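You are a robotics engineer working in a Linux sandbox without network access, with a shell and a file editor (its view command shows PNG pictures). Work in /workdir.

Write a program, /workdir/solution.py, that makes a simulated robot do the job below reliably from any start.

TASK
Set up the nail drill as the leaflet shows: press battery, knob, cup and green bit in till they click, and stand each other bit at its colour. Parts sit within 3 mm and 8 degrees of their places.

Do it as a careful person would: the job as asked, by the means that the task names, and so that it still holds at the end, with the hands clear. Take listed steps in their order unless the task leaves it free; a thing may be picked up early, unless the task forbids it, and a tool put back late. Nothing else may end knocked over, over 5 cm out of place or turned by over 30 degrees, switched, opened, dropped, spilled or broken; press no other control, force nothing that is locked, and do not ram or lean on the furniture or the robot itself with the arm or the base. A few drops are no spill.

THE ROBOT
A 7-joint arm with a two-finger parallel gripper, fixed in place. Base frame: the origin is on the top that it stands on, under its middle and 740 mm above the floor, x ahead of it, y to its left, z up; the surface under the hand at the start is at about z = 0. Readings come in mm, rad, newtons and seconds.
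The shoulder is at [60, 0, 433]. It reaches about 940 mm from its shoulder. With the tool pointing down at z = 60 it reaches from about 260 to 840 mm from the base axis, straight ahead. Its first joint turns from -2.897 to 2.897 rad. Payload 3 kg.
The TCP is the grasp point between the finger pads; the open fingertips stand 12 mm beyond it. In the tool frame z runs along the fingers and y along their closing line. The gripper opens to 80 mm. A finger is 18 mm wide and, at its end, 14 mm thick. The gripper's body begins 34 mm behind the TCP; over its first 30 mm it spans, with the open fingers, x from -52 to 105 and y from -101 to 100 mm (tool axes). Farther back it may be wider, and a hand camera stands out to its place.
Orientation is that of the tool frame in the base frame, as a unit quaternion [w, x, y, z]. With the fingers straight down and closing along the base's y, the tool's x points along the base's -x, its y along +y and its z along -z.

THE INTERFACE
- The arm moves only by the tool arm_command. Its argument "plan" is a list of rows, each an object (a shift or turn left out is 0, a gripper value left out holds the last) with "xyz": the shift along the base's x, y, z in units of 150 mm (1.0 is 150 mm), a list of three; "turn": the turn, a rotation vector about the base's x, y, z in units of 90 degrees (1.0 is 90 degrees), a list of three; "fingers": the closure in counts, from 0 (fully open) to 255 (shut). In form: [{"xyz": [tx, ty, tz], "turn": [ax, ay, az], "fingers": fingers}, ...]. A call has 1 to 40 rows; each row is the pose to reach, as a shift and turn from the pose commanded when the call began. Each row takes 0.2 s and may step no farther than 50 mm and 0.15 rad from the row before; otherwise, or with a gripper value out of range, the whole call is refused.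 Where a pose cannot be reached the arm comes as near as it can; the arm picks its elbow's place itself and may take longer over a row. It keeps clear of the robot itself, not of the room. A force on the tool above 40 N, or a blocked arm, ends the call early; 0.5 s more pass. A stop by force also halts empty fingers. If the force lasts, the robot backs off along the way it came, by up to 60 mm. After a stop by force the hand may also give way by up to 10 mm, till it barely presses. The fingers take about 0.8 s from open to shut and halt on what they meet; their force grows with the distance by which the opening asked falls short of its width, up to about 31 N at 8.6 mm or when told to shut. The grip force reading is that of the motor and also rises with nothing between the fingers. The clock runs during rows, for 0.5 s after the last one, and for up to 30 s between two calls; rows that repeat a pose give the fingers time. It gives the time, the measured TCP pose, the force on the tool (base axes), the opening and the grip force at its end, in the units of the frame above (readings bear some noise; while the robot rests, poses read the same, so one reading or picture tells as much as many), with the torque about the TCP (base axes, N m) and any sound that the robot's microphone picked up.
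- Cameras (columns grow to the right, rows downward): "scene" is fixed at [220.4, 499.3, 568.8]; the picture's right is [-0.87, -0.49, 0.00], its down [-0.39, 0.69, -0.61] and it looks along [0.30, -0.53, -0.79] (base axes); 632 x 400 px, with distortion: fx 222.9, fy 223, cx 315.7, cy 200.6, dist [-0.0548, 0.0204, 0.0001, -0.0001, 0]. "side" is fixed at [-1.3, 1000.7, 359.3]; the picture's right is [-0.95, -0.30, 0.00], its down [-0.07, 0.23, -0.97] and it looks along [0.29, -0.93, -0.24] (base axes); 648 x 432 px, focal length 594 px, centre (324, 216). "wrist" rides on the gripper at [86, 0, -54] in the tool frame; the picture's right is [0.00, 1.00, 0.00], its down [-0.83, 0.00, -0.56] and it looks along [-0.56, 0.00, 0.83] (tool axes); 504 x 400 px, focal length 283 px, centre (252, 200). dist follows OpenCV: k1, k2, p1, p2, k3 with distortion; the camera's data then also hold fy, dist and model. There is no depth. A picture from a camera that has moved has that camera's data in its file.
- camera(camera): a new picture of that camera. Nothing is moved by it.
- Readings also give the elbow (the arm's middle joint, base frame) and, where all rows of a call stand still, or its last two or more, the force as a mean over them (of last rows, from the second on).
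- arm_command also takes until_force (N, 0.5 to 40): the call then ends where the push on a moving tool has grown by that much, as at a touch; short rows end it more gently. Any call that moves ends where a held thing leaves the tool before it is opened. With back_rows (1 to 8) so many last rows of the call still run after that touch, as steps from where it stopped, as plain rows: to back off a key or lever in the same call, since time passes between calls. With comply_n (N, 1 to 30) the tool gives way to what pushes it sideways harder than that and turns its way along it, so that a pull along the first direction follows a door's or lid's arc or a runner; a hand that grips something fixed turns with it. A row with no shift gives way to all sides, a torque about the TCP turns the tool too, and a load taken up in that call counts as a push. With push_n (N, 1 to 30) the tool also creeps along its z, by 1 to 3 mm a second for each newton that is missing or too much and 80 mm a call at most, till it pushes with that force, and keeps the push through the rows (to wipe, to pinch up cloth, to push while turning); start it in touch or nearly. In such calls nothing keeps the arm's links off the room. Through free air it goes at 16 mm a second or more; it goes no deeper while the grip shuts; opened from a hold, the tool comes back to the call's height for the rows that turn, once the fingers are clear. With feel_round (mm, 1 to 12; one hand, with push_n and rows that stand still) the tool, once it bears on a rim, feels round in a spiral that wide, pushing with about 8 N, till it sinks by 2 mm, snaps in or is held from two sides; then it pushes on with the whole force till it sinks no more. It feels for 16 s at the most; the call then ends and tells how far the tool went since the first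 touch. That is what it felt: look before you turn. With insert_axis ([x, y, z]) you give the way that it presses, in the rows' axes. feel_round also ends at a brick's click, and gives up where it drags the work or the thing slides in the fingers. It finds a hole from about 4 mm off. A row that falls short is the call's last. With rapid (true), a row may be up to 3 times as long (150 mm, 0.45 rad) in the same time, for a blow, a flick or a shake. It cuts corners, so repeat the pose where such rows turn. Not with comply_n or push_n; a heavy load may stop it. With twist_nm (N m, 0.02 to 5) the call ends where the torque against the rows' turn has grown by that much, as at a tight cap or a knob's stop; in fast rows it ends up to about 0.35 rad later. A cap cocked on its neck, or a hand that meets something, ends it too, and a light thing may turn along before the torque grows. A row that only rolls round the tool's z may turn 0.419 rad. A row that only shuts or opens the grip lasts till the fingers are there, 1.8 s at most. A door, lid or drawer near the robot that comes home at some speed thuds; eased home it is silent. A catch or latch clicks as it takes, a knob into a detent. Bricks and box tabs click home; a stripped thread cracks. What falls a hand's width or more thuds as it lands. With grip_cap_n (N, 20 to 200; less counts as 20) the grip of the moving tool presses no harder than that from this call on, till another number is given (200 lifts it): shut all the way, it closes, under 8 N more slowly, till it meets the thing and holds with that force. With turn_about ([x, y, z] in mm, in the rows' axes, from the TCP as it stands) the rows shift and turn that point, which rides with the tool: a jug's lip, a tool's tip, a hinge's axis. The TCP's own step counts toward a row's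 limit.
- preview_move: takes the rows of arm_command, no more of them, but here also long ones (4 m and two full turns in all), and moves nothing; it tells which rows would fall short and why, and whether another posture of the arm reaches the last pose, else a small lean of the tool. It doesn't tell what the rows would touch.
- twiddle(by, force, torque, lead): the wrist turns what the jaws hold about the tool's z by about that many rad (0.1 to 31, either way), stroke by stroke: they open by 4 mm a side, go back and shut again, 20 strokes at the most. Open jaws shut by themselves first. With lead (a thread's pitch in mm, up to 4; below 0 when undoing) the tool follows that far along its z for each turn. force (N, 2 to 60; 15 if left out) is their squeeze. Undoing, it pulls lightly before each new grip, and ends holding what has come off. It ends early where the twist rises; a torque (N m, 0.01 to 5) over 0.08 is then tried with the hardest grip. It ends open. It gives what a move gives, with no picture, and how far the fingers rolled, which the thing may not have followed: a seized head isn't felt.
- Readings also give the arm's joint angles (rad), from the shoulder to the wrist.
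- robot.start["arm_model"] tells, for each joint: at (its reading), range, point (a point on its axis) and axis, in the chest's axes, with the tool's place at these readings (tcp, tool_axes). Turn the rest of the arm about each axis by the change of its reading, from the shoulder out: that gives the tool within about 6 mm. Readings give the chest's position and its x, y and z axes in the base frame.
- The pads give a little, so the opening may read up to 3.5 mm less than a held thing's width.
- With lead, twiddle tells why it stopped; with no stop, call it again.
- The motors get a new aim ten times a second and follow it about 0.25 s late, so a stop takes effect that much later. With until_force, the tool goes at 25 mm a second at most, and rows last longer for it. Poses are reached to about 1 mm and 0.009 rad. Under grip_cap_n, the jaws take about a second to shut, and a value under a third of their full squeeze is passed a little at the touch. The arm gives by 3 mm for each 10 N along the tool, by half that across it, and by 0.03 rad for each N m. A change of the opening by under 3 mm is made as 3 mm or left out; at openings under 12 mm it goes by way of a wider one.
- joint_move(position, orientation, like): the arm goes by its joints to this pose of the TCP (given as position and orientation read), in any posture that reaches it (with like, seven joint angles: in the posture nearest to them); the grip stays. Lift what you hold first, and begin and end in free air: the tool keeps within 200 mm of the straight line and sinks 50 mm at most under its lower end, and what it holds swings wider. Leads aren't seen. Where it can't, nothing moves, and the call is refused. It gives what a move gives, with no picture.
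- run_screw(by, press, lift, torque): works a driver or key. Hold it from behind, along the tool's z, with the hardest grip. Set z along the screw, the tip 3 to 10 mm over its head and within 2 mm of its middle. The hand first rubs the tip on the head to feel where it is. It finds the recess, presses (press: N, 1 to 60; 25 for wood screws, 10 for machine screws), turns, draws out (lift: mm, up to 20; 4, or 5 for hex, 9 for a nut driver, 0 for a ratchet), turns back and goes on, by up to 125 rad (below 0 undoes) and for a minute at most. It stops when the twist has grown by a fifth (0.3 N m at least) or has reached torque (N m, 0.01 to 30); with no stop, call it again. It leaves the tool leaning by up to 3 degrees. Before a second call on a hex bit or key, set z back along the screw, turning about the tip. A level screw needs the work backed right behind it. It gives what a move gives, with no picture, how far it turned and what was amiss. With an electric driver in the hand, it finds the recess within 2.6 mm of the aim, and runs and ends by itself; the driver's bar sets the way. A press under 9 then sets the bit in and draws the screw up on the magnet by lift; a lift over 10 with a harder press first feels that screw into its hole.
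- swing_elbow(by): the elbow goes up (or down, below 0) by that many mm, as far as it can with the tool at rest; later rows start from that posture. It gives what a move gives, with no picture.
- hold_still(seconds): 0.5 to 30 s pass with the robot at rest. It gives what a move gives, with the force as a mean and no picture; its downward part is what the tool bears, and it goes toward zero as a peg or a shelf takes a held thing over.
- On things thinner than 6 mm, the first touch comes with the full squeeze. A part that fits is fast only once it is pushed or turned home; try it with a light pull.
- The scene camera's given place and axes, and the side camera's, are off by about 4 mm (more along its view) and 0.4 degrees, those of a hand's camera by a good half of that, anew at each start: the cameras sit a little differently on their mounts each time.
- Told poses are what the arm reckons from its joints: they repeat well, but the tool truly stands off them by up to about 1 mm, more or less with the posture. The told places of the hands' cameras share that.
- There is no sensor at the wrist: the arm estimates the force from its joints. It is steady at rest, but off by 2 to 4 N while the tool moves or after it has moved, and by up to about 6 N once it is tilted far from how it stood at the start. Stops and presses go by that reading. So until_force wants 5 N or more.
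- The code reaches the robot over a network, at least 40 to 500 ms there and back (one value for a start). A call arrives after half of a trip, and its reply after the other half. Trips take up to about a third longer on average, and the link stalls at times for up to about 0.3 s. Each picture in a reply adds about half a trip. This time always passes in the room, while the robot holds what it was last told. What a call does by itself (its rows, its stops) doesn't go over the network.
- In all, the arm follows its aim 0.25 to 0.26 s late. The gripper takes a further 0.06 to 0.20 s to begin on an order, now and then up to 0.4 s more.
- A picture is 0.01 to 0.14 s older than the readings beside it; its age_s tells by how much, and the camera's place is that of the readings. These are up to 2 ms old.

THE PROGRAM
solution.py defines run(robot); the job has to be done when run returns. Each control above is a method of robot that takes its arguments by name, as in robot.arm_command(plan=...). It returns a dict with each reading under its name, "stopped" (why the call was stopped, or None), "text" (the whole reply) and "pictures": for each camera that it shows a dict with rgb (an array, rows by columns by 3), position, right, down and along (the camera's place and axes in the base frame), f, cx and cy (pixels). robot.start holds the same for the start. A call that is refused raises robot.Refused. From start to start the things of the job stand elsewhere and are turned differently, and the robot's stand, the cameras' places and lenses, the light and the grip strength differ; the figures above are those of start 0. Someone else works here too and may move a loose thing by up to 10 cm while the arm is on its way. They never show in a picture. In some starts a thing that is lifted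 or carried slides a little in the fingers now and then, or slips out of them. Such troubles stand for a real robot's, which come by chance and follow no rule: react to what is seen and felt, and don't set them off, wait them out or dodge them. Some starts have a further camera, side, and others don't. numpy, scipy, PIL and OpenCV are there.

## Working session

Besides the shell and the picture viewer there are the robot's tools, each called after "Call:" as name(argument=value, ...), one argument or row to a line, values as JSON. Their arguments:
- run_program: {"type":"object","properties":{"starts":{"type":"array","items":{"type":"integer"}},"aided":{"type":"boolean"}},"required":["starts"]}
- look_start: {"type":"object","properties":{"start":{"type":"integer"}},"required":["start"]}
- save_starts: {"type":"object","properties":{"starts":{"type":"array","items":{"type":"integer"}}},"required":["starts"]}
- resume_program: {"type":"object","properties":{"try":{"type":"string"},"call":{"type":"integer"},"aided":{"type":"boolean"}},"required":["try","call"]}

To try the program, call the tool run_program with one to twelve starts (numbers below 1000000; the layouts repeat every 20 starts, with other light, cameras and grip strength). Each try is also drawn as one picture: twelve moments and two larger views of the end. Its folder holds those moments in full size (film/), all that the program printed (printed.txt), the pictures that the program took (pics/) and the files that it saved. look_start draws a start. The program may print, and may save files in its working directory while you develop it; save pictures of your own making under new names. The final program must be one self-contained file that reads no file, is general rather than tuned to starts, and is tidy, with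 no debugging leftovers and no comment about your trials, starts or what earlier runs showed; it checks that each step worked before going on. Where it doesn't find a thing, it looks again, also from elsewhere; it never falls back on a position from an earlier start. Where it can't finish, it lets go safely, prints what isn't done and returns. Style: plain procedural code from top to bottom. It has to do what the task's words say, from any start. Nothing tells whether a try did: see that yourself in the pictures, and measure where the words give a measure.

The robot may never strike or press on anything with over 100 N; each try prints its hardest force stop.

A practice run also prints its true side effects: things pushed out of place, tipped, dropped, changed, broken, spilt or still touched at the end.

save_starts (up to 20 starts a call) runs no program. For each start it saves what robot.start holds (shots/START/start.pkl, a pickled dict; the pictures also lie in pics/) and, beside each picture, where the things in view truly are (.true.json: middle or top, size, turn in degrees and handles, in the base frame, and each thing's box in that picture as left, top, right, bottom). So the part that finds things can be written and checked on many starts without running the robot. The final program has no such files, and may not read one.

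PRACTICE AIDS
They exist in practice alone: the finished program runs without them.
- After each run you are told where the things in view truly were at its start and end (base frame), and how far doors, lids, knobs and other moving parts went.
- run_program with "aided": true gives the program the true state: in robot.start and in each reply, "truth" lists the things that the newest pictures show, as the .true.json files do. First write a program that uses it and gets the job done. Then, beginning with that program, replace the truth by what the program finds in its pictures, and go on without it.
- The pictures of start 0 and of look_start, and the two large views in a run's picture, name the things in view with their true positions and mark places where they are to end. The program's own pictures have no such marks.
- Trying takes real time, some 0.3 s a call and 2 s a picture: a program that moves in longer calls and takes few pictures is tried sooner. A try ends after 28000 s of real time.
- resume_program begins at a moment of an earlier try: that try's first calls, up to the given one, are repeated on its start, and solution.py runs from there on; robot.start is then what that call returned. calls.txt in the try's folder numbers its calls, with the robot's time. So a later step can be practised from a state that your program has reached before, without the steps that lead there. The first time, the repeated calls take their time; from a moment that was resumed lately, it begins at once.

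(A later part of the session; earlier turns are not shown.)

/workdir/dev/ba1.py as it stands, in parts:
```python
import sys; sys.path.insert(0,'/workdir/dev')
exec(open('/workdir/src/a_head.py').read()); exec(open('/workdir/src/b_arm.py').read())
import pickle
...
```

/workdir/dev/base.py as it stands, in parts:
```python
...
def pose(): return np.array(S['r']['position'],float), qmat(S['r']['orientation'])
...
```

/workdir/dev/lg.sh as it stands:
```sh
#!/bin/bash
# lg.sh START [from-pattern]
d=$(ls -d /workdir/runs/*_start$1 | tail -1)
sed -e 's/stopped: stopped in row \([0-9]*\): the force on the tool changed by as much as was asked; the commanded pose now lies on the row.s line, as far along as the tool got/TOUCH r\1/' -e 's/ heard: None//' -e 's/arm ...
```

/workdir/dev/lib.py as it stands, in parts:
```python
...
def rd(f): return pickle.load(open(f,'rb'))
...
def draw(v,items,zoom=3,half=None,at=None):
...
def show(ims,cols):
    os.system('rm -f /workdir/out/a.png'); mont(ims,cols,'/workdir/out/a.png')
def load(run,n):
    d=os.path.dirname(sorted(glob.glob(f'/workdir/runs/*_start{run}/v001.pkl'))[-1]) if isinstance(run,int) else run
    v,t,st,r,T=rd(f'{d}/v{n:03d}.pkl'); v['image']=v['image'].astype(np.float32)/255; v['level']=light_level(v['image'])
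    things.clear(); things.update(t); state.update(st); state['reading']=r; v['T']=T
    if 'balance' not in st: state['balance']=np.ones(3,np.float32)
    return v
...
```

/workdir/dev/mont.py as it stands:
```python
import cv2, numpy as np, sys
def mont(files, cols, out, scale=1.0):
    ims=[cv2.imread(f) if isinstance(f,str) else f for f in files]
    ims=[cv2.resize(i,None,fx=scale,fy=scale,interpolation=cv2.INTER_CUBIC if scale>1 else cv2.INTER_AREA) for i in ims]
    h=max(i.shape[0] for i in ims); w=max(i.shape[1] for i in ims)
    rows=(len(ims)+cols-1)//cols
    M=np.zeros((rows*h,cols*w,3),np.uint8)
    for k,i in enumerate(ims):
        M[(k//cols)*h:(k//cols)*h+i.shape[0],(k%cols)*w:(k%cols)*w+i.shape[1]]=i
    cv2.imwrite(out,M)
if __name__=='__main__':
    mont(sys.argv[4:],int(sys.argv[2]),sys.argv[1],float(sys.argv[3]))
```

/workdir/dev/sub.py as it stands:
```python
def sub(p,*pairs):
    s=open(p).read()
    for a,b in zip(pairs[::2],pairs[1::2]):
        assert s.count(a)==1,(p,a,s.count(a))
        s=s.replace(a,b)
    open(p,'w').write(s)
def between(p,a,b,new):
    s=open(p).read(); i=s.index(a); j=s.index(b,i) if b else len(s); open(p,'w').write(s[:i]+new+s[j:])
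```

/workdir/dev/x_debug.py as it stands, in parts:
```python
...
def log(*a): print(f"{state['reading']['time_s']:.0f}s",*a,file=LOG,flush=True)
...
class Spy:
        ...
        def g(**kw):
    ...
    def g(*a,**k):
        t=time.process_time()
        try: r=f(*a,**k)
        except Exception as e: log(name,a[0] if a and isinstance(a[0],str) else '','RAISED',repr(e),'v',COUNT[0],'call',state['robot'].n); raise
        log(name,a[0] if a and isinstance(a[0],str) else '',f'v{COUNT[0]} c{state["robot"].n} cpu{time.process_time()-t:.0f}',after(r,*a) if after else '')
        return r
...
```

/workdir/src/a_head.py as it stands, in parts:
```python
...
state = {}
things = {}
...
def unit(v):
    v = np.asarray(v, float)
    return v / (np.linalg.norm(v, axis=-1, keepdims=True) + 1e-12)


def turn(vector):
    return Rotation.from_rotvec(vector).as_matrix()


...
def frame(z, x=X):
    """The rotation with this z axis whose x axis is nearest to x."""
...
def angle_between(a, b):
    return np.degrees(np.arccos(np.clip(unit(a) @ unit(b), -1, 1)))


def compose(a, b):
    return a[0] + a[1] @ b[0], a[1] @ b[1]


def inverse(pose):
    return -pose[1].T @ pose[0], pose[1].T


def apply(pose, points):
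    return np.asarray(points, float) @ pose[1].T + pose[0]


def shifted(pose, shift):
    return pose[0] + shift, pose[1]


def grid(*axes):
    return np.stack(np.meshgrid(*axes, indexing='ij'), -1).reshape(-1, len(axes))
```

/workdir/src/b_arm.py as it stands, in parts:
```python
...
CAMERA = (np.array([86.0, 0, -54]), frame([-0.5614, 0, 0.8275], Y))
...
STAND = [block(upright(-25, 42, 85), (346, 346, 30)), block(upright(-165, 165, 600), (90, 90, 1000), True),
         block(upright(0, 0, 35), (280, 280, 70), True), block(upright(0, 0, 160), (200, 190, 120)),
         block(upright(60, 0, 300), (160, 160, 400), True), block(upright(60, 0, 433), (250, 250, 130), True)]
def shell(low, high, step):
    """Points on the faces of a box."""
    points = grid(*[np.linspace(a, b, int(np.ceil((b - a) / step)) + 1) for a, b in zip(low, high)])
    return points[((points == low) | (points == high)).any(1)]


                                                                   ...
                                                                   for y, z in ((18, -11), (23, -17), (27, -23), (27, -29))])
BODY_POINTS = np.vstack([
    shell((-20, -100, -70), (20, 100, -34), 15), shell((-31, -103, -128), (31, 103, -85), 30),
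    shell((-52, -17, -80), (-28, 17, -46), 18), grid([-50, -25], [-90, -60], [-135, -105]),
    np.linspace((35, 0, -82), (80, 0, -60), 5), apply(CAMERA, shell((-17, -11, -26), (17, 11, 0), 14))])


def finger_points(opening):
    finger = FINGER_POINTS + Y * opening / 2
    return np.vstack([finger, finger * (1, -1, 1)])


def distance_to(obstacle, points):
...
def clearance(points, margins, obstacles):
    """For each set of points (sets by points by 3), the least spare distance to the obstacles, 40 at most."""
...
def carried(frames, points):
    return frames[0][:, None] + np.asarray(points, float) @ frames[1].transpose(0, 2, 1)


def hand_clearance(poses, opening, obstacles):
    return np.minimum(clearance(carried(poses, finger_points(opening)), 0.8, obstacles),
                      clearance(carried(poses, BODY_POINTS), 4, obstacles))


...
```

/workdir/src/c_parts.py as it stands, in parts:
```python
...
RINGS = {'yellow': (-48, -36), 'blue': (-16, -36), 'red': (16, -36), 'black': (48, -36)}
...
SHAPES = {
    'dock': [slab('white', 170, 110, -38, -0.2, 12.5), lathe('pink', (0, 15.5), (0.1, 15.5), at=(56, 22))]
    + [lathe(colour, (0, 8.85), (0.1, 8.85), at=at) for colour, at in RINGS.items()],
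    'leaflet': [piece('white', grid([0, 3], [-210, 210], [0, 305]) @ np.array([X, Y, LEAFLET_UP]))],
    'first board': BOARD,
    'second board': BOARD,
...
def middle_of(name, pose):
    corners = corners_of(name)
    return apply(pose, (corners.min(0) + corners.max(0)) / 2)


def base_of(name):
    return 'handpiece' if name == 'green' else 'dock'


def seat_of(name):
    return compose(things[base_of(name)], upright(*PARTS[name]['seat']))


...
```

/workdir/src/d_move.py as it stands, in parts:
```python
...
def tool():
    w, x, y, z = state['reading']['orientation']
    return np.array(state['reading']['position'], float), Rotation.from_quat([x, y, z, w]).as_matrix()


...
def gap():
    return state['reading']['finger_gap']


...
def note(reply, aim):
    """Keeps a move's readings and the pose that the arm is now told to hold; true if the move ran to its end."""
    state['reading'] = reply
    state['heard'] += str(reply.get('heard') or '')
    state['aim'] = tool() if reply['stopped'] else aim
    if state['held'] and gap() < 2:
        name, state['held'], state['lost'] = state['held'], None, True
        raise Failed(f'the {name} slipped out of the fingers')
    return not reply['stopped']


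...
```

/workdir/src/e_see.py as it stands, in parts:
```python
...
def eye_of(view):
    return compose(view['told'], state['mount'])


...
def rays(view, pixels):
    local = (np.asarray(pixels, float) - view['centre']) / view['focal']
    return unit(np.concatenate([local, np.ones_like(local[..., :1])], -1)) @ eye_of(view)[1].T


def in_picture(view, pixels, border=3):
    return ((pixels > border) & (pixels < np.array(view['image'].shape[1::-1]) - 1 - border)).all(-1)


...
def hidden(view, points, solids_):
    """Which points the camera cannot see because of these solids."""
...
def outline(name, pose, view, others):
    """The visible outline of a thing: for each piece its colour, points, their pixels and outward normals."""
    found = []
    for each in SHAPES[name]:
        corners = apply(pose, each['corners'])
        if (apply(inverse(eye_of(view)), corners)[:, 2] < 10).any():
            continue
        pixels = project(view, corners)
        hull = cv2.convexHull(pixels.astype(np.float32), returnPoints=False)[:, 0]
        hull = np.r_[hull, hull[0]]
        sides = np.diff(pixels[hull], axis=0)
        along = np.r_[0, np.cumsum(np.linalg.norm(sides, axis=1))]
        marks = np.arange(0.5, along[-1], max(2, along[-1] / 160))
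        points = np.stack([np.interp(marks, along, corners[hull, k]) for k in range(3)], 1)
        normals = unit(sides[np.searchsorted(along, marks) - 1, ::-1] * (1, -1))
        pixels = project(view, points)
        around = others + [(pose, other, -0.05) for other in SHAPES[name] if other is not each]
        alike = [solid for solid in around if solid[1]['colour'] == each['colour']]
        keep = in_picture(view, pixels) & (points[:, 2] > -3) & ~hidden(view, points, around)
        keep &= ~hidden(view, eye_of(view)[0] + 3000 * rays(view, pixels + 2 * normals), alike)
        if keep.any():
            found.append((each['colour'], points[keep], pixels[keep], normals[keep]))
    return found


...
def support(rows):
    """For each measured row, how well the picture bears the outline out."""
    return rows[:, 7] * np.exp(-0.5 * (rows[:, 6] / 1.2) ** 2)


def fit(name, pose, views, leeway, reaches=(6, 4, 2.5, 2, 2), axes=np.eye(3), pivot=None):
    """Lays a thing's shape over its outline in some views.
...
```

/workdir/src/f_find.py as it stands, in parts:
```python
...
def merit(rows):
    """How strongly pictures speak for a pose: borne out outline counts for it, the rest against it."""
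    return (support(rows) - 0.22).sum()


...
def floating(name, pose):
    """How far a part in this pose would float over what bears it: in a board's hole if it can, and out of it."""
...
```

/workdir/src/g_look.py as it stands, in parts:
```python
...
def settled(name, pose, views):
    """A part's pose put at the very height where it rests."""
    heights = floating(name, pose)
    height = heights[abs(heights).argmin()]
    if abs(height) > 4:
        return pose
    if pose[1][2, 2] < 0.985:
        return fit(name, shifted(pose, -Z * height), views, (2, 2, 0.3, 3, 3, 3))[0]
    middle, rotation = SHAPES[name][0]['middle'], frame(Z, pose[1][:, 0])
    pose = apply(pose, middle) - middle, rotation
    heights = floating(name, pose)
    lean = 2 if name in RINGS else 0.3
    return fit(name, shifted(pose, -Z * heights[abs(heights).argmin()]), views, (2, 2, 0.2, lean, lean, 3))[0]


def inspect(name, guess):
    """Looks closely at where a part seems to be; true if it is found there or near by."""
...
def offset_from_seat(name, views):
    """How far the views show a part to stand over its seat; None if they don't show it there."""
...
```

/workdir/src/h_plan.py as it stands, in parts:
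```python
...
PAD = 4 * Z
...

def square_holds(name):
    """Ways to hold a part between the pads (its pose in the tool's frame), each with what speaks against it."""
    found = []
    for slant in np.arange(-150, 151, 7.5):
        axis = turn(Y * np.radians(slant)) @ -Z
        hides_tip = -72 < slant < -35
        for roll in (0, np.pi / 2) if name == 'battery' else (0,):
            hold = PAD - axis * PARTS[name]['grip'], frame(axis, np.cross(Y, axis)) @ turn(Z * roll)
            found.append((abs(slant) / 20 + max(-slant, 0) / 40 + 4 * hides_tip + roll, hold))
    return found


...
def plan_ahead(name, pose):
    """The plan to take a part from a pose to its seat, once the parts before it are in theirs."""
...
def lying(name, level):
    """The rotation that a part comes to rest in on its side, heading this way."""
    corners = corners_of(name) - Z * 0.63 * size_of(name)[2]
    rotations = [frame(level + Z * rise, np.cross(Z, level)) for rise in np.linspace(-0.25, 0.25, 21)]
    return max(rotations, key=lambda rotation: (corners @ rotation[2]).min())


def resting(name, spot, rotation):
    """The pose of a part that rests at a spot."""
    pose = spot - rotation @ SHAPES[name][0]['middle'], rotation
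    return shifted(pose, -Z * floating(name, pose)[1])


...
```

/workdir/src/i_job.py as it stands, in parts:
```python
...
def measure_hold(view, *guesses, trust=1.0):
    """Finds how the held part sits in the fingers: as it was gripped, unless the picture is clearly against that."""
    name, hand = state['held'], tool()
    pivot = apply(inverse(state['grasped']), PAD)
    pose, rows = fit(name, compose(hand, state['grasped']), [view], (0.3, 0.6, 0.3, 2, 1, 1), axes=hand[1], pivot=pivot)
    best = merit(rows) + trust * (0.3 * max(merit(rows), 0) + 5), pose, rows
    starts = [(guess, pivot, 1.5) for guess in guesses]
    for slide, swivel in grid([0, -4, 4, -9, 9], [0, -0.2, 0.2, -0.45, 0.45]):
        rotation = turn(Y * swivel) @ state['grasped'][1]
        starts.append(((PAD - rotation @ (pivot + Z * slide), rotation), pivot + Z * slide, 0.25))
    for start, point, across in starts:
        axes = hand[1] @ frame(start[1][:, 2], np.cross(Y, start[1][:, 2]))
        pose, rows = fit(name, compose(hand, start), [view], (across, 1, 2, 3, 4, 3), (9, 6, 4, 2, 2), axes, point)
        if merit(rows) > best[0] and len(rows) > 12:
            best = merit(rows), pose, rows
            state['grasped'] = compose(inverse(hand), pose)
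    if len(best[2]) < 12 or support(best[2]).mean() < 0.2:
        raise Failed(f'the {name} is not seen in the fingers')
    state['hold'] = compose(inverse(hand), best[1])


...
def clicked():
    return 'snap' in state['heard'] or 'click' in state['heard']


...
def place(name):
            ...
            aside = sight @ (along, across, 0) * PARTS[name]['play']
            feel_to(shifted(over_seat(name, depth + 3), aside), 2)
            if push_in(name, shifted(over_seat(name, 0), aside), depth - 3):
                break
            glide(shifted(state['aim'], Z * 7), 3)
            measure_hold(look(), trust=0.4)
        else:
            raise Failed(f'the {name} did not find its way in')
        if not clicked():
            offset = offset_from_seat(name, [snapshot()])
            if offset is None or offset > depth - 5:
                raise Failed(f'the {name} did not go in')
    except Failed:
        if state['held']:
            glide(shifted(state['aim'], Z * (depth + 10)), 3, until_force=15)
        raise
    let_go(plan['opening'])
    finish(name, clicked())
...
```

```bash
cd /workdir; dev/lg.sh 294 | grep -v "plan_pick.*False\|REFUSED" | grep "plan_\|put_down\|drag\|inspect\|RAISED\|prepare\|measure_hold" | awk '/plan_pick/{f=1} f' | grep "black\|blue\|put_down\|measure_hold" | head -90
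```

```text
217s plan_pick blue v29 c99 cpu6 cost 8.5 slant -128 skew 0 at [225.4 -38.7 16. ] open 26 q [0.6 0.6 -0.6 2.8 1.2 0.6 -0.6] goal [463.7 444.5 11.1]
271s measure_hold v33 c116 grip@[-3.6 -0.1 9.7] tip@[-29.5 -0.8 -10.8] slant -128.4 side 1.2 gap 10.9 err [0.1 0.3 -1.1] tilt 102:104
308s inspect blue v35 c134 cpu5 (True, 'err [-0.5 0.1 -0.7] tilt 101:101')
308s put_down v35 c134 cpu7 
308s plan_pick blue v35 c134 cpu19 cost 7.7 slant -143 skew 0 at [482.6 421.5 16.2] open 26 q [1.2 0.9 -0.2 1.7 -0.7 0.9 -0.7] goal [463.7 444.5 11.1]
354s measure_hold v39 c151 grip@[-6.2 -0. 10.8] tip@[-26.9 -0.5 -14.8] slant -141.0 side 0.8 gap 10.9 err [0.1 0.1 -1.6] tilt 100:100
384s inspect blue v41 c166 cpu6 (True, 'err [-0.9 -0.8 -1.1] tilt 101:101')
384s put_down v41 c166 cpu8 
384s plan_pick blue v41 c166 cpu23 cost 7.7 slant -113 skew -0 at [483.3 420.1 14.8] open 26 q [1. 0.8 -0.1 1.9 -0.2 0.5 -1.2] goal [463.7 444.5 11.1]
427s measure_hold v45 c180 grip@[-1.7 0. 10.5] tip@[-32.2 -0.3 -2.2] slant -112.6 side 0.6 gap 10.9 err [-0.4 -0.4 -1.6] tilt 101:101
448s inspect blue v47 c192 (True, 'err [-0.1 -0.7 -0.9] tilt 101:101')
448s put_down v47 c192 cpu4 
448s plan_pick blue v47 c192 cpu19 cost 7.6 slant -113 skew -0 at [483.1 420.2 14.8] open 26 q [1. 0.8 -0.1 1.9 -0.2 0.5 -1.2] goal [463.7 444.5 11.1]
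489s measure_hold v51 c207 grip@[-0.8 0.3 9.3] tip@[-31.4 0.1 -3. ] slant -111.8 side 0.3 gap 10.9 err [0.3 -1.5 -0.1] tilt 100:101
518s inspect blue v53 c222 cpu4 (True, 'err [-0.1 -1. -0.3] tilt 103:101')
518s put_down v53 c222 cpu4 
518s plan_pick blue v53 c222 cpu20 cost 7.3 slant -98 skew -0 at [483.7 420. 14. ] open 26 q [0.7 0.8 0.1 2. 0.1 0.4 -1.6] goal [463.7 444.5 11.1]
559s measure_hold v57 c237 grip@[-0.1 0.3 9.9] tip@[-32.9 -0. 6. ] slant -96.8 side 0.5 gap 10.7 err [-0.6 0.6 -1.3] tilt 102:101
581s inspect blue v59 c249 cpu4 (True, 'err [-0.2 -0.9 -0.4] tilt 101:101')
581s put_down v59 c249 cpu4 
581s plan_pick blue v59 c249 cost 10.6 slant 53 skew 0 at [487.4 416. 15.9] open 26 q [0.3 1. 0.2 1.7 0.9 0.9 0.6] goal [428.4 28.3 21.5]
581s prepare blue v59 c249 cpu171 
581s plan_pick black v59 c249 cpu17 cost 8.6 slant -82 skew -0 at [251.6 -66.6 13.2] open 27 q [0.2 0.5 -0.2 2.8 2.5 0.1 1.3] goal [188.1 -499.2 2. ]
629s pick black RAISED Failed('the black is not where it was') v 60 call 260
629s prepare black RAISED Failed('the black is not where it was') v 60 call 260
663s inspect black v67 c280 cpu5 (True, 'err [0.8 -0.4 -1.1] tilt 81:82')
686s measure_hold v71 c294 grip@[-0.1 -0.1 4.5] tip@[-0.6 -0.1 52.5] slant -0.6 side -0.1 gap 20.8 err [0.2 0.2 -1.6] tilt 0:0
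694s measure_hold v72 c299 grip@[-0.1 0.3 4.5] tip@[-0.5 0.3 52.5] slant -0.5 side -0.0 gap 20.8 err [0.5 0. -2. ] tilt 0:0
698s measure_hold v73 c301 grip@[-0. 0.2 4.7] tip@[-0.1 0.4 52.7] slant -0.1 side -0.2 gap 20.8 err [0.2 0. -1.4] tilt 0:0
700s measure_hold v74 c303 grip@[-0.2 0.2 4.3] tip@[-0.6 0.3 52.3] slant -0.5 side -0.1 gap 20.8 err [0.8 -0.1 -1.6] tilt 0:0
747s measure_hold v79 c334 grip@[0. 0.3 3.7] tip@[0.2 0.3 14.7] slant 0.7 side 0.2 gap 28.6 err [0.1 0.9 -0.7] tilt 1:0
765s measure_hold v80 c344 grip@[0.8 0. 4.6] tip@[0.9 0.1 15.6] slant 0.6 side -0.3 gap 28.6 err [-0.5 0.1 -0.8] tilt 0:1
768s measure_hold v81 c346 grip@[0.1 0.2 3.8] tip@[0.3 0.2 14.8] slant 0.7 side 0.0 gap 28.6 err [0.2 -0.7 -0.7] tilt 0:1
771s measure_hold v82 c348 grip@[0.1 0.3 3.7] tip@[0.3 0.3 14.7] slant 0.7 side 0.0 gap 28.6 err [0.5 -0.3 -1.2] tilt 0:1
816s measure_hold v87 c384 grip@[-0.2 -0.4 4.4] tip@[-1.8 -0.4 37.3] slant -2.9 side -0.0 gap 29.1 err [0.5 0.6 -1.5] tilt 2:0
829s measure_hold v88 c392 grip@[-0.5 0.5 3.8] tip@[-2. 0.8 36.8] slant -2.7 side -0.5 gap 29.1 err [0.3 0.8 -0.8] tilt 1:2
832s measure_hold v89 c394 grip@[-0.1 0.5 4.3] tip@[-1.5 0.8 37.3] slant -2.4 side -0.5 gap 29.1 err [0.2 0.7 -0.9] tilt 1:2
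835s measure_hold v90 c396 grip@[-0.3 0.7 4.1] tip@[-1.7 0.9 37. ] slant -2.4 side -0.4 gap 29.1 err [0.5 0.7 -1. ] tilt 0:2
880s measure_hold v95 c426 grip@[0.9 0.2 4.4] tip@[11.7 0.8 83.7] slant 7.8 side -0.4 gap 17.1 err [-0.2 -0.2 -0.4] tilt 0:0
889s measure_hold v96 c431 grip@[0.7 -0.2 4.1] tip@[10.7 0.4 83.5] slant 7.2 side -0.5 gap 17.1 err [0.2 0.1 0.1] tilt 1:0
893s measure_hold v97 c433 grip@[0.8 -0.1 4.2] tip@[10.9 0.5 83.5] slant 7.3 side -0.5 gap 17.1 err [-0.1 0.1 -0.8] tilt 0:0
895s measure_hold v98 c435 grip@[0.8 -0.2 4.3] tip@[11.2 0.5 83.6] slant 7.5 side -0.5 gap 17.1 err [-0.1 -0.3 -0.6] tilt 0:0
944s measure_hold v104 c463 grip@[0.6 0. 4.5] tip@[18.7 0.4 35.6] slant 30.3 side -0.6 gap 9.0 err [-0.4 0.3 -1.4] tilt 1:1
954s measure_hold v105 c468 grip@[0.4 -0.1 4. ] tip@[18.8 -0.1 34.9] slant 30.8 side 0.0 gap 9.0 err [-0.7 -0.5 -0.6] tilt 1:0
957s measure_hold v106 c470 grip@[0.6 0.3 4.3] tip@[19. 0.3 35.3] slant 30.7 side 0.0 gap 9.0 err [-0.8 -1. -1.2] tilt 0:1
960s measure_hold v107 c472 grip@[0.2 0.3 4. ] tip@[18.4 0.4 35.1] slant 30.3 side -0.0 gap 9.0 err [-0.6 -0.6 -0.7] tilt 0:1
977s plan_pick black v108 c484 cost 8.4 slant 52 skew 0 at [259.4 -95.3 16.1] open 27 q [-0.9 0.5 0.3 2.8 0. 0.4 0.2] goal [370.7 55. 21.2]
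977s prepare black v108 c484 
1006s measure_hold v112 c503 grip@[-5.5 0.7 13.5] tip@[22.4 1. 35.4] slant 51.9 side -0.6 gap 11.0 err [0.4 0.5 -1.8] tilt 81:82
1020s measure_hold v113 c509 grip@[-4.9 0.8 13.9] tip@[23.4 1.6 35.4] slant 52.9 side -1.3 gap 11.0 err [0.1 -1.2 -0.7] tilt 1:2
1022s measure_hold v114 c511 grip@[-5. 0.8 13.9] tip@[23.3 1.7 35.4] slant 52.8 side -1.3 gap 11.0 err [0.5 -1.4 -1.2] tilt 0:1
1024s measure_hold v115 c513 grip@[-5. 1. 13.9] tip@[23.2 1.8 35.4] slant 52.7 side -1.4 gap 11.0 err [0.9 -1.4 -0.9] tilt 0:1
1051s plan_pick blue v117 c540 cpu24 cost 7.7 slant -113 skew -0 at [485. 418.9 14.7] open 26 q [0.9 0.8 -0.1 1.9 -0.2 0.5 -1.2] goal [501.2 194.7 30.8]
1105s measure_hold v121 c558 grip@[-2. -0.1 10.4] tip@[-32.5 0.1 -2.1] slant -112.3 side -0.3 gap 10.9 err [-0.2 0.5 -1.7] tilt 101:101
1136s inspect blue v123 c573 cpu4 (True, 'err [0.6 -0.3 -1.5] tilt 100:101')
1136s put_down v123 c573 cpu6 
1136s plan_pick blue v123 c573 cpu16 cost 7.7 slant -105 skew 0 at [495.7 227. 33.7] open 26 q [0.4 0.6 0.1 2.4 0.2 0.2 1.6] goal [501.2 194.7 30.8]
1175s measure_hold v127 c588 grip@[-0.1 0.4 8.9] tip@[-31.8 0.7 -0.2] slant -106.1 side -0.6 gap 10.9 err [0.2 -0.3 -0.7] tilt 101:101
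1199s inspect blue v129 c600 cpu4 (True, 'err [0.2 0.7 -0.8] tilt 101:101')
1199s put_down v129 c600 cpu4 
1199s plan_pick blue v129 c600 cost 16.5 slant -60 skew 0 at [492.3 228.8 35.9] open 26 q [0.2 0.8 0.5 2. -1.2 1.2 -3.4] goal [429.1 24.8 20.7]
1199s plan_pick blue v129 c600 cpu23 cost 7.8 slant -113 skew 0 at [493.1 225.5 34.5] open 26 q [0.2 0.6 0.3 2.4 0.3 0.2 1.4] goal [501.2 194.7 30.8]
1245s measure_hold v133 c615 grip@[-1.7 0.6 10.3] tip@[-32.3 0.4 -2.2] slant -112.3 side 0.2 gap 10.9 err [0.8 -0.4 -0.9] tilt 101:101
1268s inspect blue v135 c628 cpu4 (True, 'err [-0.1 -0.1 -1. ] tilt 100:101')
1268s put_down v135 c628 cpu4 
1268s plan_pick blue v135 c628 cost 10.5 slant 53 skew -0 at [495.4 230.4 35.7] open 26 q [0.9 0.8 -0.2 1.9 -0.6 1. -0.5] goal [429.1 24.8 20.7]
1268s prepare blue v135 c628 cpu125 
1292s measure_hold v139 c643 grip@[-7.3 -0.3 9.8] tip@[18.6 -0.9 30.3] slant 51.6 side 1.0 gap 10.6 err [0.3 -0.7 -1.2] tilt 99:101
1304s measure_hold v140 c649 grip@[-7.3 0.9 9.6] tip@[18.5 0.6 30.2] slant 51.3 side 0.5 gap 10.6 err [0.6 -1.7 -0.8] tilt 1:1
1306s measure_hold v141 c651 grip@[-7.2 0.8 9.9] tip@[18.7 0.5 30.3] slant 51.8 side 0.5 gap 10.6 err [1.5 -1.5 -0.7] tilt 0:2
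1309s measure_hold v142 c653 grip@[-6.9 1. 10.1] tip@[19.1 0.8 30.5] slant 52.0 side 0.3 gap 10.6 err [0.6 -1.4 -0.6] tilt 0:1
1317s measure_hold v143 c661 grip@[-7.5 0.6 9.5] tip@[18.3 0.5 30.2] slant 51.2 side 0.2 gap 10.6 err [1.1 -1.3 -0.2] tilt 1:1
1363s measure_hold v149 c688 grip@[0.4 0.3 4.9] tip@[-1.7 -2. 45.8] slant -3.0 side 3.2 gap 9.1 err [-0.3 0.4 -0.4] tilt 5:5
1375s measure_hold v150 c694 grip@[0.5 -0.1 5. ] tip@[-1.6 -2.3 45.9] slant -3.0 side 3.1 gap 9.1 err [0.3 0.3 -0.4] tilt 0:0
1377s measure_hold v151 c696 grip@[0.5 -0.2 5. ] tip@[-1.2 -2.4 45.9] slant -2.4 side 3.1 gap 9.1 err [-0.6 0.4 -1.3] tilt 1:0
1379s measure_hold v152 c698 grip@[0.2 0.1 4.6] tip@[-1.7 -2.1 45.5] slant -2.6 side 3.1 gap 9.1 err [-0.6 0.6 -0.3] tilt 0:1
1435s measure_hold v158 c741 grip@[-0.1 -0.1 3.3] tip@[-1.3 -0.4 40.3] slant -1.8 side 0.5 gap 9.1 err [0.5 -1.2 -1.1] tilt 2:2
1454s measure_hold v159 c754 grip@[-0.1 -0.1 3.3] tip@[-2.6 -0.1 40.3] slant -3.9 side 0.1 gap 9.0 err [-0.2 0.3 -0.8] tilt 2:1
1456s measure_hold v160 c756 grip@[0.1 0.1 3.6] tip@[-1.2 -0.4 40.5] slant -2.0 side 0.6 gap 9.1 err [0.9 -0.6 -0.5] tilt 2:3
1458s measure_hold v161 c758 grip@[-0.1 0.3 3.3] tip@[-1.1 0.4 40.3] slant -1.4 side -0.1 gap 9.1 err [0.8 -0.6 -0.9] tilt 1:1
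```

```bash
cd /workdir; cat > dev/t32.py <<'E'
from lib import *
import re
R=[]
for f in sorted(glob.glob('/workdir/runs/0[12][0-9]*/v*.pkl')):
    try: v,t,st,r,T=rd(f)
    except Exception: continue
    state['reading']=r; pose=tool()
    if np.hypot(pose[0][0],pose[0][1])>330 or pose[0][2]>200: continue
    ps=(pose[0][None],pose[1][None]); F=carried(ps,finger_points(gap()))[0]; B=carried(ps,BODY_POINTS)[0]
    R.append((f[-22:],[distance_to(b,F).min() for b in STAND],[distance_to(b,B).min() for b in STAND],[B[distance_to(b,B).argmin()] for b in STAND]))
for i in (0,2,3,4,5):
    print('block',i)
    for k in (1,2):
        for r in sorted(R,key=lambda r:r[k][i])[:4]: print('  ','FB'[k-1],r[0],round(r[k][i],1),r[3][i] if k==2 else '')
E
python dev/t32.py
```

```text
block 0
   F /022_start278/v096.pkl 7.0 
   F /022_start278/v097.pkl 7.3 
   F /022_start278/v095.pkl 7.4 
   F /021_start250/v034.pkl 11.9 
   B /022_start275/v175.pkl 4.8 [152.76 -81.12  98.66]
   B /022_start275/v174.pkl 6.4 [154.23 -80.73 101.32]
   B /022_start275/v169.pkl 7.1 [154.64 -70.63 102.43]
   B /029_start280/v101.pkl 7.4 [155.37  27.47  86.37]
block 2
   F /022_start269/v103.pkl 23.7 
   F /022_start263/v110.pkl 27.3 
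   F /029_start280/v101.pkl 27.4 
   F /029_start296/v099.pkl 28.1 
   B /029_start296/v099.pkl 16.4 [  28.29 -141.99   85.65]
   B /022_start276/v033.pkl 17.9 [156.18  23.25  59.43]
   B /022_start269/v077.pkl 19.9 [  32.45 -145.87   87.53]
   B /029_start296/v033.pkl 23.7 [161.39  27.41  58.76]
block 3
   F /022_start269/v024.pkl 48.2 
   F /029_start315/v182.pkl 52.1 
   F /029_start296/v100.pkl 56.7 
   F /022_start276/v025.pkl 58.8 
   B /029_start296/v098.pkl 14.1 [113.21 -99.86 181.62]
   B /029_start296/v099.pkl 14.4 [114.42 -88.78 162.68]
   B /018_start230/v137.pkl 15.4 [ 113.02 -103.24  136.45]
   B /029_start296/v100.pkl 17.2 [ 113.01 -106.26  215.12]
block 4
   F /022_start263/v111.pkl 45.4 
   F /013_start208/v024.pkl 45.8 
   F /022_start263/v110.pkl 46.0 
   F /022_start263/v109.pkl 46.2 
   B /029_start281/v030.pkl 5.3 [143.01 -19.47 199.47]
   B /029_start281/v033.pkl 7.5 [145.78 -17.2  186.76]
   B /029_start281/v031.pkl 10.1 [148.46 -17.13 167.74]
   B /029_start296/v033.pkl 13.2 [152.3   13.25 134.64]
block 5
   F /029_start296/v070.pkl 152.5 
   F /022_start276/v069.pkl 152.5 
   F /017_start221/v070.pkl 154.2 
   F /029_start296/v077.pkl 159.2 
   B /022_start276/v069.pkl 48.8 [182.     1.18 319.2 ]
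   B /018_start246/v063.pkl 49.5 [154.17  93.77 319.1 ]
   B /017_start221/v070.pkl 49.7 [157.87 -48.63 318.28]
   B /029_start296/v070.pkl 50.6 [178.62  26.89 317.38]
```

```bash
cd /workdir; cat > dev/t31.py <<'E'
from lib import *
def P(p,q): w,x,y,z=q; return np.array(p,float),Rotation.from_quat([x,y,z,w]).as_matrix()
L=[('stop1',P([181.6,-48.2,47.5],[-0.38,0.12,0.916,0.049])),('stop2',P([184.6,-45.7,49.4],[-0.384,0.002,0.923,-0.003]))]
for s,n in ((284,114),(281,30),(281,31),(281,32),(281,33),(296,33),(296,99),(296,98)):
    load(s,n); L.append(((s,n),tool()))
for k,p in L:
    c=compose(p,CAMERA); C=apply(c,grid([-17,17],[-11,11],[-26,0])); r=np.hypot(C[:,0]-60,C[:,1])
    print(k,'tcp',p[0],'eye',c[0],'along',c[1][:,2],'r eye',np.hypot(c[0][0]-60,c[0][1]).round(1),'min corner',r.min().round(1),C[r.argmin()])
E
python dev/t31.py
```

```text
stop1 tcp [181.6 -48.2  47.5] eye [159.85 -42.27 146.52] along [-0.18  0.05 -0.98] r eye 108.4 min corner 96.6 [153.79 -23.06 148.57]
stop2 tcp [184.6 -45.7  49.4] eye [162.28 -44.97 148.46] along [-0.19 -0.01 -0.98] r eye 111.7 min corner 95.7 [151.51 -27.94 150.45]
(284, 114) tcp [179.8 -48.3  43.8] eye [170.61 -45.33 144.89] along [-0.3   0.08 -0.95] r eye 119.5 min corner 108.2 [164.96 -26.18 148.26]
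(281, 30) tcp [240.7 -77.9  73.5] eye [312.33 -50.31 139.99] along [-0.4  -0.15 -0.9 ] r eye 257.3 min corner 240.0 [296.92 -38.05 144.73]
(281, 31) tcp [245.9 -75.6  41.6] eye [317.66 -47.98 107.93] along [-0.4  -0.15 -0.9 ] r eye 262.1 min corner 244.9 [302.26 -35.73 112.71]
(281, 32) tcp [249.3 -74.   20.5] eye [321.19 -46.36  86.68] along [-0.4  -0.15 -0.9 ] r eye 265.3 min corner 248.2 [305.8  -34.1   91.48]
(281, 33) tcp [244.2 -75.5  61.3] eye [315.44 -47.99 128.24] along [-0.4  -0.15 -0.91] r eye 259.9 min corner 242.7 [300.01 -35.74 132.91]
(296, 33) tcp [208.8 -61.5  21.3] eye [298.08 -26.78  55.  ] along [-0.68 -0.27 -0.68] r eye 239.6 min corner 225.3 [284.92 -13.65  63.01]
(296, 99) tcp [ 128.4 -148.4   47. ] eye [ 130.76 -102.36  137.48] along [ 0.   -0.06 -1.  ] r eye 124.4 min corner 104.1 [114.42 -88.78 162.68]
(296, 98) tcp [ 127.2 -159.4   65.9] eye [ 129.54 -113.45  156.43] along [ 0.01 -0.06 -1.  ] r eye 133.1 min corner 113.2 [113.21 -99.86 181.62]
```

```bash
cd /workdir; cat dev/sub.py; python - <<'E'
import sys; sys.path.insert(0,'dev')
from sub import *
sub('src/b_arm.py','''BODY_POINTS = np.vstack([
    shell((-20, -100, -70), (20, 100, -34), 15), shell((-31, -103, -128), (31, 103, -85), 30),
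    shell((-52, -17, -80), (-28, 17, -46), 18), grid([-50, -25], [-90, -60], [-135, -105]),
    np.linspace((35, 0, -82), (80, 0, -60), 5), apply(CAMERA, shell((-17, -11, -26), (17, 11, 0), 14))])
''','''CAMERA_POINTS = apply(CAMERA, shell((-17, -11, -26), (17, 11, 0), 14))
BODY_POINTS = np.vstack([
    shell((-20, -100, -70), (20, 100, -34), 15), shell((-31, -103, -128), (31, 103, -85), 30),
    shell((-52, -17, -80), (-28, 17, -46), 18), grid([-50, -25], [-90, -60], [-135, -105]),
    np.linspace((35, 0, -82), (80, 0, -60), 5), CAMERA_POINTS])
''','''    return np.minimum(clearance(carried(poses, finger_points(opening)), 0.8, obstacles),
                      clearance(carried(poses, BODY_POINTS), 4, obstacles))
''','''    """For each pose, how far the hand stays from the obstacles; the robot wants its camera well off its column."""
    column = [each for each in obstacles if each is STAND[4]]
    return np.min([clearance(carried(poses, finger_points(opening)), 0.8, obstacles),
                   clearance(carried(poses, BODY_POINTS), 4, obstacles),
                   clearance(carried(poses, CAMERA_POINTS), 20, column)], 0)
''')
sub('src/d_move.py','''    state['aim'] = tool() if reply['stopped'] else aim
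''','''    fell_short = np.linalg.norm(tool()[0] - aim[0]) > 3 + 0.5 * np.linalg.norm(reply['force'])
    state['aim'] = tool() if reply['stopped'] or fell_short else aim
''')
sub('src/e_see.py','''        around = others + [(pose, other, -0.05) for other in SHAPES[name] if other is not each]
        alike = [solid for solid in around if solid[1]['colour'] == each['colour']]
        keep = in_picture(view, pixels) & (points[:, 2] > -3) & ~hidden(view, points, around)
        keep &= ~hidden(view, eye_of(view)[0] + 3000 * rays(view, pixels + 2 * normals), alike)
''','''        own = [(pose, other, -0.05) for other in SHAPES[name] if other is not each]
        keep = in_picture(view, pixels) & (points[:, 2] > -3) & ~hidden(view, points, others + own)
        for beside, near in ((2, others + own), (-2, others)):
            alike = [(at, other, max(margin, 0)) for at, other, margin in near if other['colour'] == each['colour']]
            keep &= ~hidden(view, eye_of(view)[0] + 3000 * rays(view, pixels + beside * normals), alike)
''')
E
cat > dev/t33.py <<'E'
from lib import *
for n in (119,124,129):
    v=load(284,n); things.pop('blue',None); print(offset_from_seat('blue',[v]))
    seat=seat_of('blue')
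    for rise in (0,5,10,15):
        p,rows=fit('blue', shifted(seat, Z * rise), [v], (0.6, 0.6, 4, 2, 2, 2), (9, 6, 4, 2, 2), pivot=np.zeros(3)); print('  ',rise,p[0]-seat[0],len(rows),merit(rows).round(1))
for n in (102,103,104,105,106,107,110,116,117):
    v=load(280,n); name='blue'; hand=tool(); g=load(280,102) and state['grasped']; v=load(280,n); T=v['T'][name]
    pivot=apply(inverse(g),PAD)
    def rep(k,pose,rows): print(n,k,'merit %.1f'%merit(rows),len(rows),'err',middle_of(name,pose)-T['centre'],'tilt %.1f'%angle_between(pose[1][:,2],Z),T['tilt'])
    rep('base',*fit(name, compose(hand, g), [v], (0.3, 0.6, 0.3, 2, 1, 1), axes=hand[1], pivot=pivot))
    for across in (0.25,2):
        res=[]
        for slide, swivel in grid([0, -4, 4, -9, 9], [0, -0.2, 0.2, -0.45, 0.45]):
            rot=turn(Y*swivel)@g[1]; start=(PAD-rot@(pivot+Z*slide),rot)
            res.append(fit(name,compose(hand,start),[v],(across,1,2,3,4,3),(9,6,4,2,2),hand[1]@frame(rot[:,2],np.cross(Y,rot[:,2])),pivot+Z*slide))
        rep(across,*max(res,key=lambda r:merit(r[1])))
E
python dev/t33.py
```

```text
def sub(p,*pairs):
    s=open(p).read()
    for a,b in zip(pairs[::2],pairs[1::2]):
        assert s.count(a)==1,(p,a,s.count(a))
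        s=s.replace(a,b)
    open(p,'w').write(s)
def between(p,a,b,new):
    s=open(p).read(); i=s.index(a); j=s.index(b,i) if b else len(s); open(p,'w').write(s[:i]+new+s[j:])
None
   0 [0. 0. 0.] 0 0.0
   5 [0. 0. 5.] 0 0.0
   10 [ 0.  0. 10.] 0 0.0
   15 [ 0.03  0.04 14.69] 3 1.6
None
   0 [0. 0. 0.] 0 0.0
   5 [0. 0. 5.] 0 0.0
   10 [ 0.  0. 10.] 0 0.0
   15 [ 0.  0. 15.] 0 0.0
None
   0 [0. 0. 0.] 0 0.0
   5 [0. 0. 5.] 0 0.0
   10 [ 0.  0. 10.] 0 0.0
   15 [ 0.08  0.05 14.47] 4 0.7
102 base merit 50.1 128 err [-0.34  0.66 -0.43] tilt 0.5 0
102 0.25 merit 50.9 129 err [-0.35  0.65 -0.43] tilt 0.5 0
102 2 merit 50.8 130 err [-0.33  0.66 -0.42] tilt 0.5 0
103 base merit 39.0 122 err [1.97 2.12 0.09] tilt 2.0 2
103 0.25 merit 50.1 121 err [ 1.42  1.84 -0.36] tilt 2.4 2
103 2 merit 50.5 122 err [-0.05  0.99 -0.55] tilt 2.3 2
104 base merit 40.8 123 err [2.25 1.65 0.62] tilt 0.6 1
104 0.25 merit 52.2 126 err [2.96 2.1  0.02] tilt 6.8 1
104 2 merit 53.0 130 err [ 2.33  1.74 -0.04] tilt 9.5 1
105 base merit 41.4 123 err [2.65 2.13 0.06] tilt 0.3 1
105 0.25 merit 50.2 125 err [ 2.83  2.23 -0.4 ] tilt 3.1 1
105 2 merit 52.0 123 err [ 1.23  1.32 -0.57] tilt 4.2 1
106 base merit 38.9 124 err [1.65 2.   0.06] tilt 1.1 5
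106 0.25 merit 52.9 127 err [ 2.11  2.31 -0.65] tilt 7.0 5
106 2 merit 54.8 123 err [-0.91  0.64 -0.8 ] tilt 5.2 5
107 base merit 49.1 125 err [1.61 1.38 0.  ] tilt 5.6 4
107 0.25 merit 51.0 125 err [ 1.85  1.55 -0.07] tilt 3.4 4
107 2 merit 52.1 122 err [-0.07  0.37  0.06] tilt 3.8 4
110 base merit 46.7 123 err [ 2.45  2.25 -0.67] tilt 6.7 6
110 0.25 merit 51.0 124 err [ 2.22  2.15 -0.86] tilt 6.2 6
110 2 merit 52.5 123 err [ 0.81  1.29 -0.79] tilt 4.6 6
116 base merit 50.9 121 err [ 2.77  2.62 -0.61] tilt 8.0 15
116 0.25 merit 51.8 127 err [ 4.21  3.29 -1.16] tilt 1.2 15
116 2 merit 54.0 128 err [ 4.85  3.68 -1.2 ] tilt 1.7 15
117 base merit 54.8 122 err [ 2.55  1.52 -1.3 ] tilt 8.0 15
117 0.25 merit 56.8 124 err [ 3.03  1.75 -1.63] tilt 4.8 15
117 2 merit 58.4 118 err [-0.58 -0.24 -0.85] tilt 13.0 15
```

```bash
cd /workdir; cat > dev/t34.py <<'E'
from lib import *
import re
n_all=0
for d in sorted(glob.glob('/workdir/runs/029*')+glob.glob('/workdir/runs/022_start2[67][1-3]')):
    for l in open(d+'/log.txt'):
        m=re.match(r'\d+s offset_from_seat (\w+) v(\d+) c\d+ cpu\d+ (\S+)',l)
        if not m: continue
        name,n,old=m[1],int(m[2]),m[3]
        v=load(d,n)
        if base_of(name) not in things: continue
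        new=offset_from_seat(name,[v]); n_all+=1
        if (new is None)!=(old=='None') or (new is not None and abs(new-float(old))>0.7): print(d[-12:],n,name,'held' if state['held'] else '',old[:5],new)
print(n_all)
E
python dev/t34.py
```

```text
022_start262 94 red  0.517 1.2443369558126811
022_start262 112 yellow  1.301 -0.8874029209939884
022_start263 72 cup  -0.07 0.7071190536457408
022_start263 107 red  0.140 1.480803511666661
022_start263 125 yellow  1.307 -0.18866841376404153
022_start272 114 red  0.831 1.9888048543123524
029_start280 63 cup  0.177 0.9420839747104033
029_start280 141 yellow  1.533 0.03422748491139416
029_start281 59 cup  -0.02 1.303700564557019
029_start281 124 yellow  -0.93 0.2483779809300799
029_start281 142 red  0.383 2.1673048830808916
029_start284 59 cup  -0.76 0.17926376868899396
029_start284 119 blue held 15.11 None
029_start284 124 blue held 14.70 None
029_start284 129 blue held 13.43 None
029_start285 94 red  1.779 -0.17492241889083004
029_start285 112 yellow  0.458 1.278189512363003
029_start288 63 cup  -1.27 -0.42679730689498285
029_start288 98 red  1.879 2.651557893538758
029_start288 116 yellow  -0.97 -0.13009096823180144
029_start294 91 cup  0.063 0.9746195908825186
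029_start296 61 cup  0.659 1.725895881432784
029_start296 105 blue  10.47 None
029_start296 116 yellow  0.551 -0.6566316397913816
029_start315 100 black  1.448 0.5524252809558092
029_start315 150 yellow  -0.57 0.5880060457604159
183
```

```bash
cd /workdir; python - <<'E'
import sys; sys.path.insert(0,'dev')
from sub import *
sub('src/h_plan.py','''def square_holds(name):
''','''def is_end_on(hold):
    """Whether the camera looks along a part in this hold, so that its head hides its tip."""
    return angle_between(hold[1][:, 2], CAMERA[0] - hold[0]) < 16


def square_holds(name):
''','''        hides_tip = -72 < slant < -35
''','','4 * hides_tip + roll','4 * is_end_on(hold) + roll')
sub('src/i_job.py','''        if not clicked():
            offset = offset''','''        if not clicked() and not is_end_on(state['hold']):
            offset = offset''',
'''    """Finds how the held part sits in the fingers: as it was gripped, unless the picture is clearly against that."""
''','''    """Finds how the held part sits in the fingers: as it was gripped, unless the picture is clearly against that.

    With less trust in the grip, the part may more readily have slid, and also across its length.
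    """
''','pivot + Z * slide, 0.25))','pivot + Z * slide, 0.25 / trust ** 2))',
'''    if len(best[2]) < 12 or support(best[2]).mean() < 0.2:''','''    if len(best[2]) > 12 and support(best[2]).mean() < 0.2:''')
sub('src/g_look.py','''    if pose[1][2, 2] < 0.985:
        return fit(name, shifted(pose, -Z * height), views, (2, 2, 0.3, 3, 3, 3))[0]
''','''    if pose[1][2, 2] < 0.985:
        pose = fit(name, shifted(pose, -Z * height), views, (2, 2, 0.3, 3, 3, 3))[0]
        rotation = lying(name, unit(pose[1][:, 2] * (1, 1, 0)))
        on_side = name != 'battery' and angle_between(rotation[:, 2], pose[1][:, 2]) < 4
        return resting(name, apply(pose, SHAPES[name][0]['middle']), rotation if on_side else pose[1])
''')
E
cat > dev/t35.py <<'E'
from lib import *
state['shyness']=0
for s,n in ((294,35),(294,41),(294,47),(294,53),(294,59),(294,123),(294,129),(294,135),(281,35)):
    w=load(s,n+1); p=things['blue']; a=load(s,n-1); b=load(s,n); load(s,n+1)
    things['blue']=p; t=time.time(); pl=plan_ahead('blue',p); q=settled('blue',p,[a,b]); things['blue']=q; pq=plan_ahead('blue',q)
    print(s,n,p[0],angle_between(p[1][:,2],Z).round(1),pl and round(pl['cost'],1),'|',q[0],angle_between(q[1][:,2],Z).round(1),pq and round(pq['cost'],1),round(time.time()-t))
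E
python dev/t35.py
```

```text
294 35 [463.   443.81  10.97] 101.3 None | [462.89 443.94  11.08] 99.9 10.5 3
294 41 [462.74 444.06  10.37] 100.6 None | [462.69 444.13  11.08] 99.9 10.5 3
294 47 [462.54 444.23  10.68] 100.9 None | [462.45 444.31  11.08] 99.9 10.5 3
294 53 [462.82 444.95  12.02] 102.9 None | [462.59 445.24  11.08] 99.9 10.5 3
294 59 [464.81 443.16  11.4 ] 101.5 10.6 | [464.68 443.31  11.08] 99.9 10.5 3
294 123 [502.67 195.65  29.66] 100.0 None | [502.67 195.65  30.83] 99.9 10.2 4
294 129 [501.04 194.92  30.91] 101.3 16.5 | [501.08 194.76  30.83] 99.9 10.2 5
294 135 [502.92 195.78  30.26] 100.2 10.5 | [502.93 195.75  30.83] 99.9 10.2 3
281 35 [516.94 150.75  30.33] 99.9 10.5 | [516.72 150.81  30.83] 99.9 10.1 4
```

```bash
cd /workdir; python - <<'E'
import sys; sys.path.insert(0,'dev')
from sub import *
between('src/g_look.py','def settled(','def inspect(','''def settled(name, pose, views):
    """A part's pose made to agree with how such a part stands or lies."""
    def grounded(rotation):
        turned = apply(pose, middle) - rotation @ middle, rotation
        return shifted(turned, -Z * min(floating(name, turned), key=abs))

    middle = SHAPES[name][0]['middle']
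    if abs(floating(name, pose)).min() > 4:
        return pose
    if pose[1][2, 2] > 0.985:
        lean = 2 if name in RINGS else 0.3
        return fit(name, grounded(frame(Z, pose[1][:, 0])), views, (2, 2, 0.2, lean, lean, 3))[0]
    pose = fit(name, grounded(pose[1]), views, (2, 2, 0.3, 3, 3, 3))[0]
    on_side = lying(name, unit(pose[1][:, 2] * (1, 1, 0)))
    return grounded(on_side if name != 'battery' and angle_between(on_side[:, 2], pose[1][:, 2]) < 4 else pose[1])


''')
E
python dev/t35.py | head -3; cat dev/x_stuck.py; cat dev/resume.sh; dev/lg.sh 315 | grep -v "plan_pick.*False\|REFUSED" | awk '/plan_pick blue/{f=1} f' | head -30; cat > dev/t36.py <<'E'
from lib import *
ims=[]
for n in (110,111,112,118,119,120,123,124):
    v=load(315,n); T=v['T']['blue']; print(n,T['centre'],T['tilt'],T['foot_top_z'],v['T'].get('board',{}).get('centre'))
    ims.append(draw(v,[],zoom=3,half=75,at=np.array(T['centre'],float)))
show(ims,4)
E
python dev/t36.py
```

```text
294 35 [463.   443.81  10.97] 101.3 None | [462.89 443.94  11.08] 99.9 10.5 4
294 41 [462.74 444.06  10.37] 100.6 None | [462.69 444.13  11.08] 99.9 10.5 4
294 47 [462.54 444.23  10.68] 100.9 None | [462.45 444.31  11.08] 99.9 10.5 3

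np.set_printoptions(suppress=True,linewidth=170,precision=1)
def tell(tag):
    r=state['robot'].camera(camera='wrist'); T=r.get('truth') or []
    b=[(t['centre'],t['tilt']) for t in T if 'polishing' in t['name'] and int(t['size'][2])==48]
    d=[(t['centre'],t['tilt']) for t in T if 'board' in t['name'] and t['centre'][1]<0]
    R=state['reading']; print(tag,R['position'],'F',R['force'],'gap',R['finger_gap'],'blue',b,'board',d,(R['stopped'] or '')[:20])
def begin(robot):
    state.update(robot=robot, reading=robot.start, heard='', held=None, hold=None, walls=[], doubted=[], brought=set(), missed=[])
    state['aim']=tool(); tell('start')
#!/bin/bash
# resume.sh RUNDIR N [python statements]: debug build that starts with the state saved with picture N
cd /workdir; dev/build.sh
python - "$1" "$2" "${3:-pass}" <<'P' >> solution.py
import sys,pickle,base64,zlib
v,t,st,r,T=pickle.load(open(f'/workdir/runs/{sys.argv[1]}/v{int(sys.argv[2]):03d}.pkl','rb'))
st.pop('aim')
print(f'''
import base64,zlib
_ts=take_stock
def take_stock():
    global take_stock
    take_stock=_ts
    t,st=pickle.loads(zlib.decompress(base64.b64decode({base64.b64encode(zlib.compress(pickle.dumps((t,st))))!r})))
    things.update(t); state.update(st); state['lost']=False
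    {sys.argv[3]}
''')
P
python -m py_compile solution.py
900s plan_pick blue v109 c497 cost 6.3 slant 15 skew -0 at [199.8 -55.9 42.1] open 26 q [-0.4 0.5 0.4 2.8 2.3 -0.3 0.8] goal [305.9 111.1 22.3]
900s prepare blue v109 c497 
920s refine blue v110 c508 [198.3 -55.6 5.7] err [-1.1 -0.6 -0.3] tilt 1:0
923s refine blue v111 c510 [198.8 -55.5 6.6] err [-0.3 -0.6 0.6] tilt 0:0
925s refine blue v112 c512 [198.3 -55.6 6.3] err [-0.7 -0.6 0.3] tilt 0:0
928s call 515 TOUCH r7 F [-0.2, 1.4, 0.8] at [200.2, -55.3, 61.9] gap 0.0
935s pick blue RAISED Failed('the blue did not come away') v 112 call 517
958s survey v118 c532 cpu6 [50, 15, -20, -55, -90, 85]
976s inspect blue v120 c541 cpu6 (False, array([197.5, -62.4, -0.6]))
1000s inspect blue v124 c553 cpu10 (False, array([196.3, -60.2, 3.2]))
1012s inspect blue v126 c559 cpu5 (False, array([192.9, -51.2, 2.6]))
1012s take_stock v126 c559 cpu31 
1012s plan_pick yellow v126 c559 cost 1.6 slant -0 skew 0 at [302. -142.2 45.7] open 24 q [-0.1 0.4 -0.1 2.8 1.6 0.1 -0.8] goal [274.3 106. 22.3]
1012s prepare yellow v126 c559 
1029s pick yellow RAISED Failed('the yellow is not where it was') v 127 call 566
1047s survey v133 c580 [50, 15, -20, -55, -90, 85]
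1072s inspect blue v135 c588 cpu5 (False, array([200.8, -53.1, 5.9]))
1084s inspect blue v137 c594 cpu5 (False, array([195.8, -55.7, -0.2]))
1096s inspect blue v139 c600 cpu4 (False, array([212.9, -55.8, 57.8]))
1112s inspect yellow v141 c607 (True, 'err [0.9 -0.9 -0.9] tilt 5:6')
1112s take_stock v141 c607 cpu32 
1112s plan_pick yellow v141 c607 cost 1.8 slant -0 skew -0 at [293.9 -147. 46.2] open 24 q [0.1 0.4 -0.4 2.8 1.3 0.2 -0.2] goal [274.3 106. 22.3]
1112s prepare yellow v141 c607 
1125s refine yellow v142 c613 [290.8 -145.1 5.2] err [-0. -1.3 -1. ] tilt 4:6
1128s refine yellow v143 c615 [290.2 -146. 5.8] err [-0.3 -1.4 -0.4] tilt 4:6
1130s refine yellow v144 c617 [290.5 -146.1 5.6] err [-0.2 -1.6 -0.7] tilt 4:6
1137s grasped grip@[-0.1 0. 4.1] tip@[-1.7 -0. 41.1]
1137s measure_hold v145 c622 grip@[-0.1 -0. 4. ] tip@[-0.2 -0.2 41. ] slant -0.1 side 0.3 gap 9.0 err [-0.3 -1.4 -0.1] tilt 5:6
1137s pick yellow v145 c622 
1150s refine dock v146 c628 [315.7 149.4 39.9] err [-0.3 0.4 -0.1] tilt 0:0
110 [199.0, -55.0, 30.0] 0 [6.0, 54.0] [249.0, 348.0, 10.0]
111 [199.0, -55.0, 30.0] 0 [6.0, 54.0] [249.0, 348.0, 10.0]
112 [199.0, -55.0, 30.0] 0 [6.0, 54.0] [249.0, 348.0, 10.0]
118 [198.0, -55.0, 22.0] 26 [-3.0, 47.0] [249.0, 348.0, 10.0]
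119 [198.0, -55.0, 22.0] 26 [-3.0, 47.0] [249.0, 348.0, 10.0]
120 [198.0, -55.0, 22.0] 26 [-3.0, 47.0] [256.0, -99.0, 11.0]
123 [198.0, -55.0, 22.0] 26 [-3.0, 47.0] [249.0, 348.0, 10.0]
124 [198.0, -55.0, 22.0] 26 [-3.0, 47.0] [256.0, -99.0, 11.0]
```

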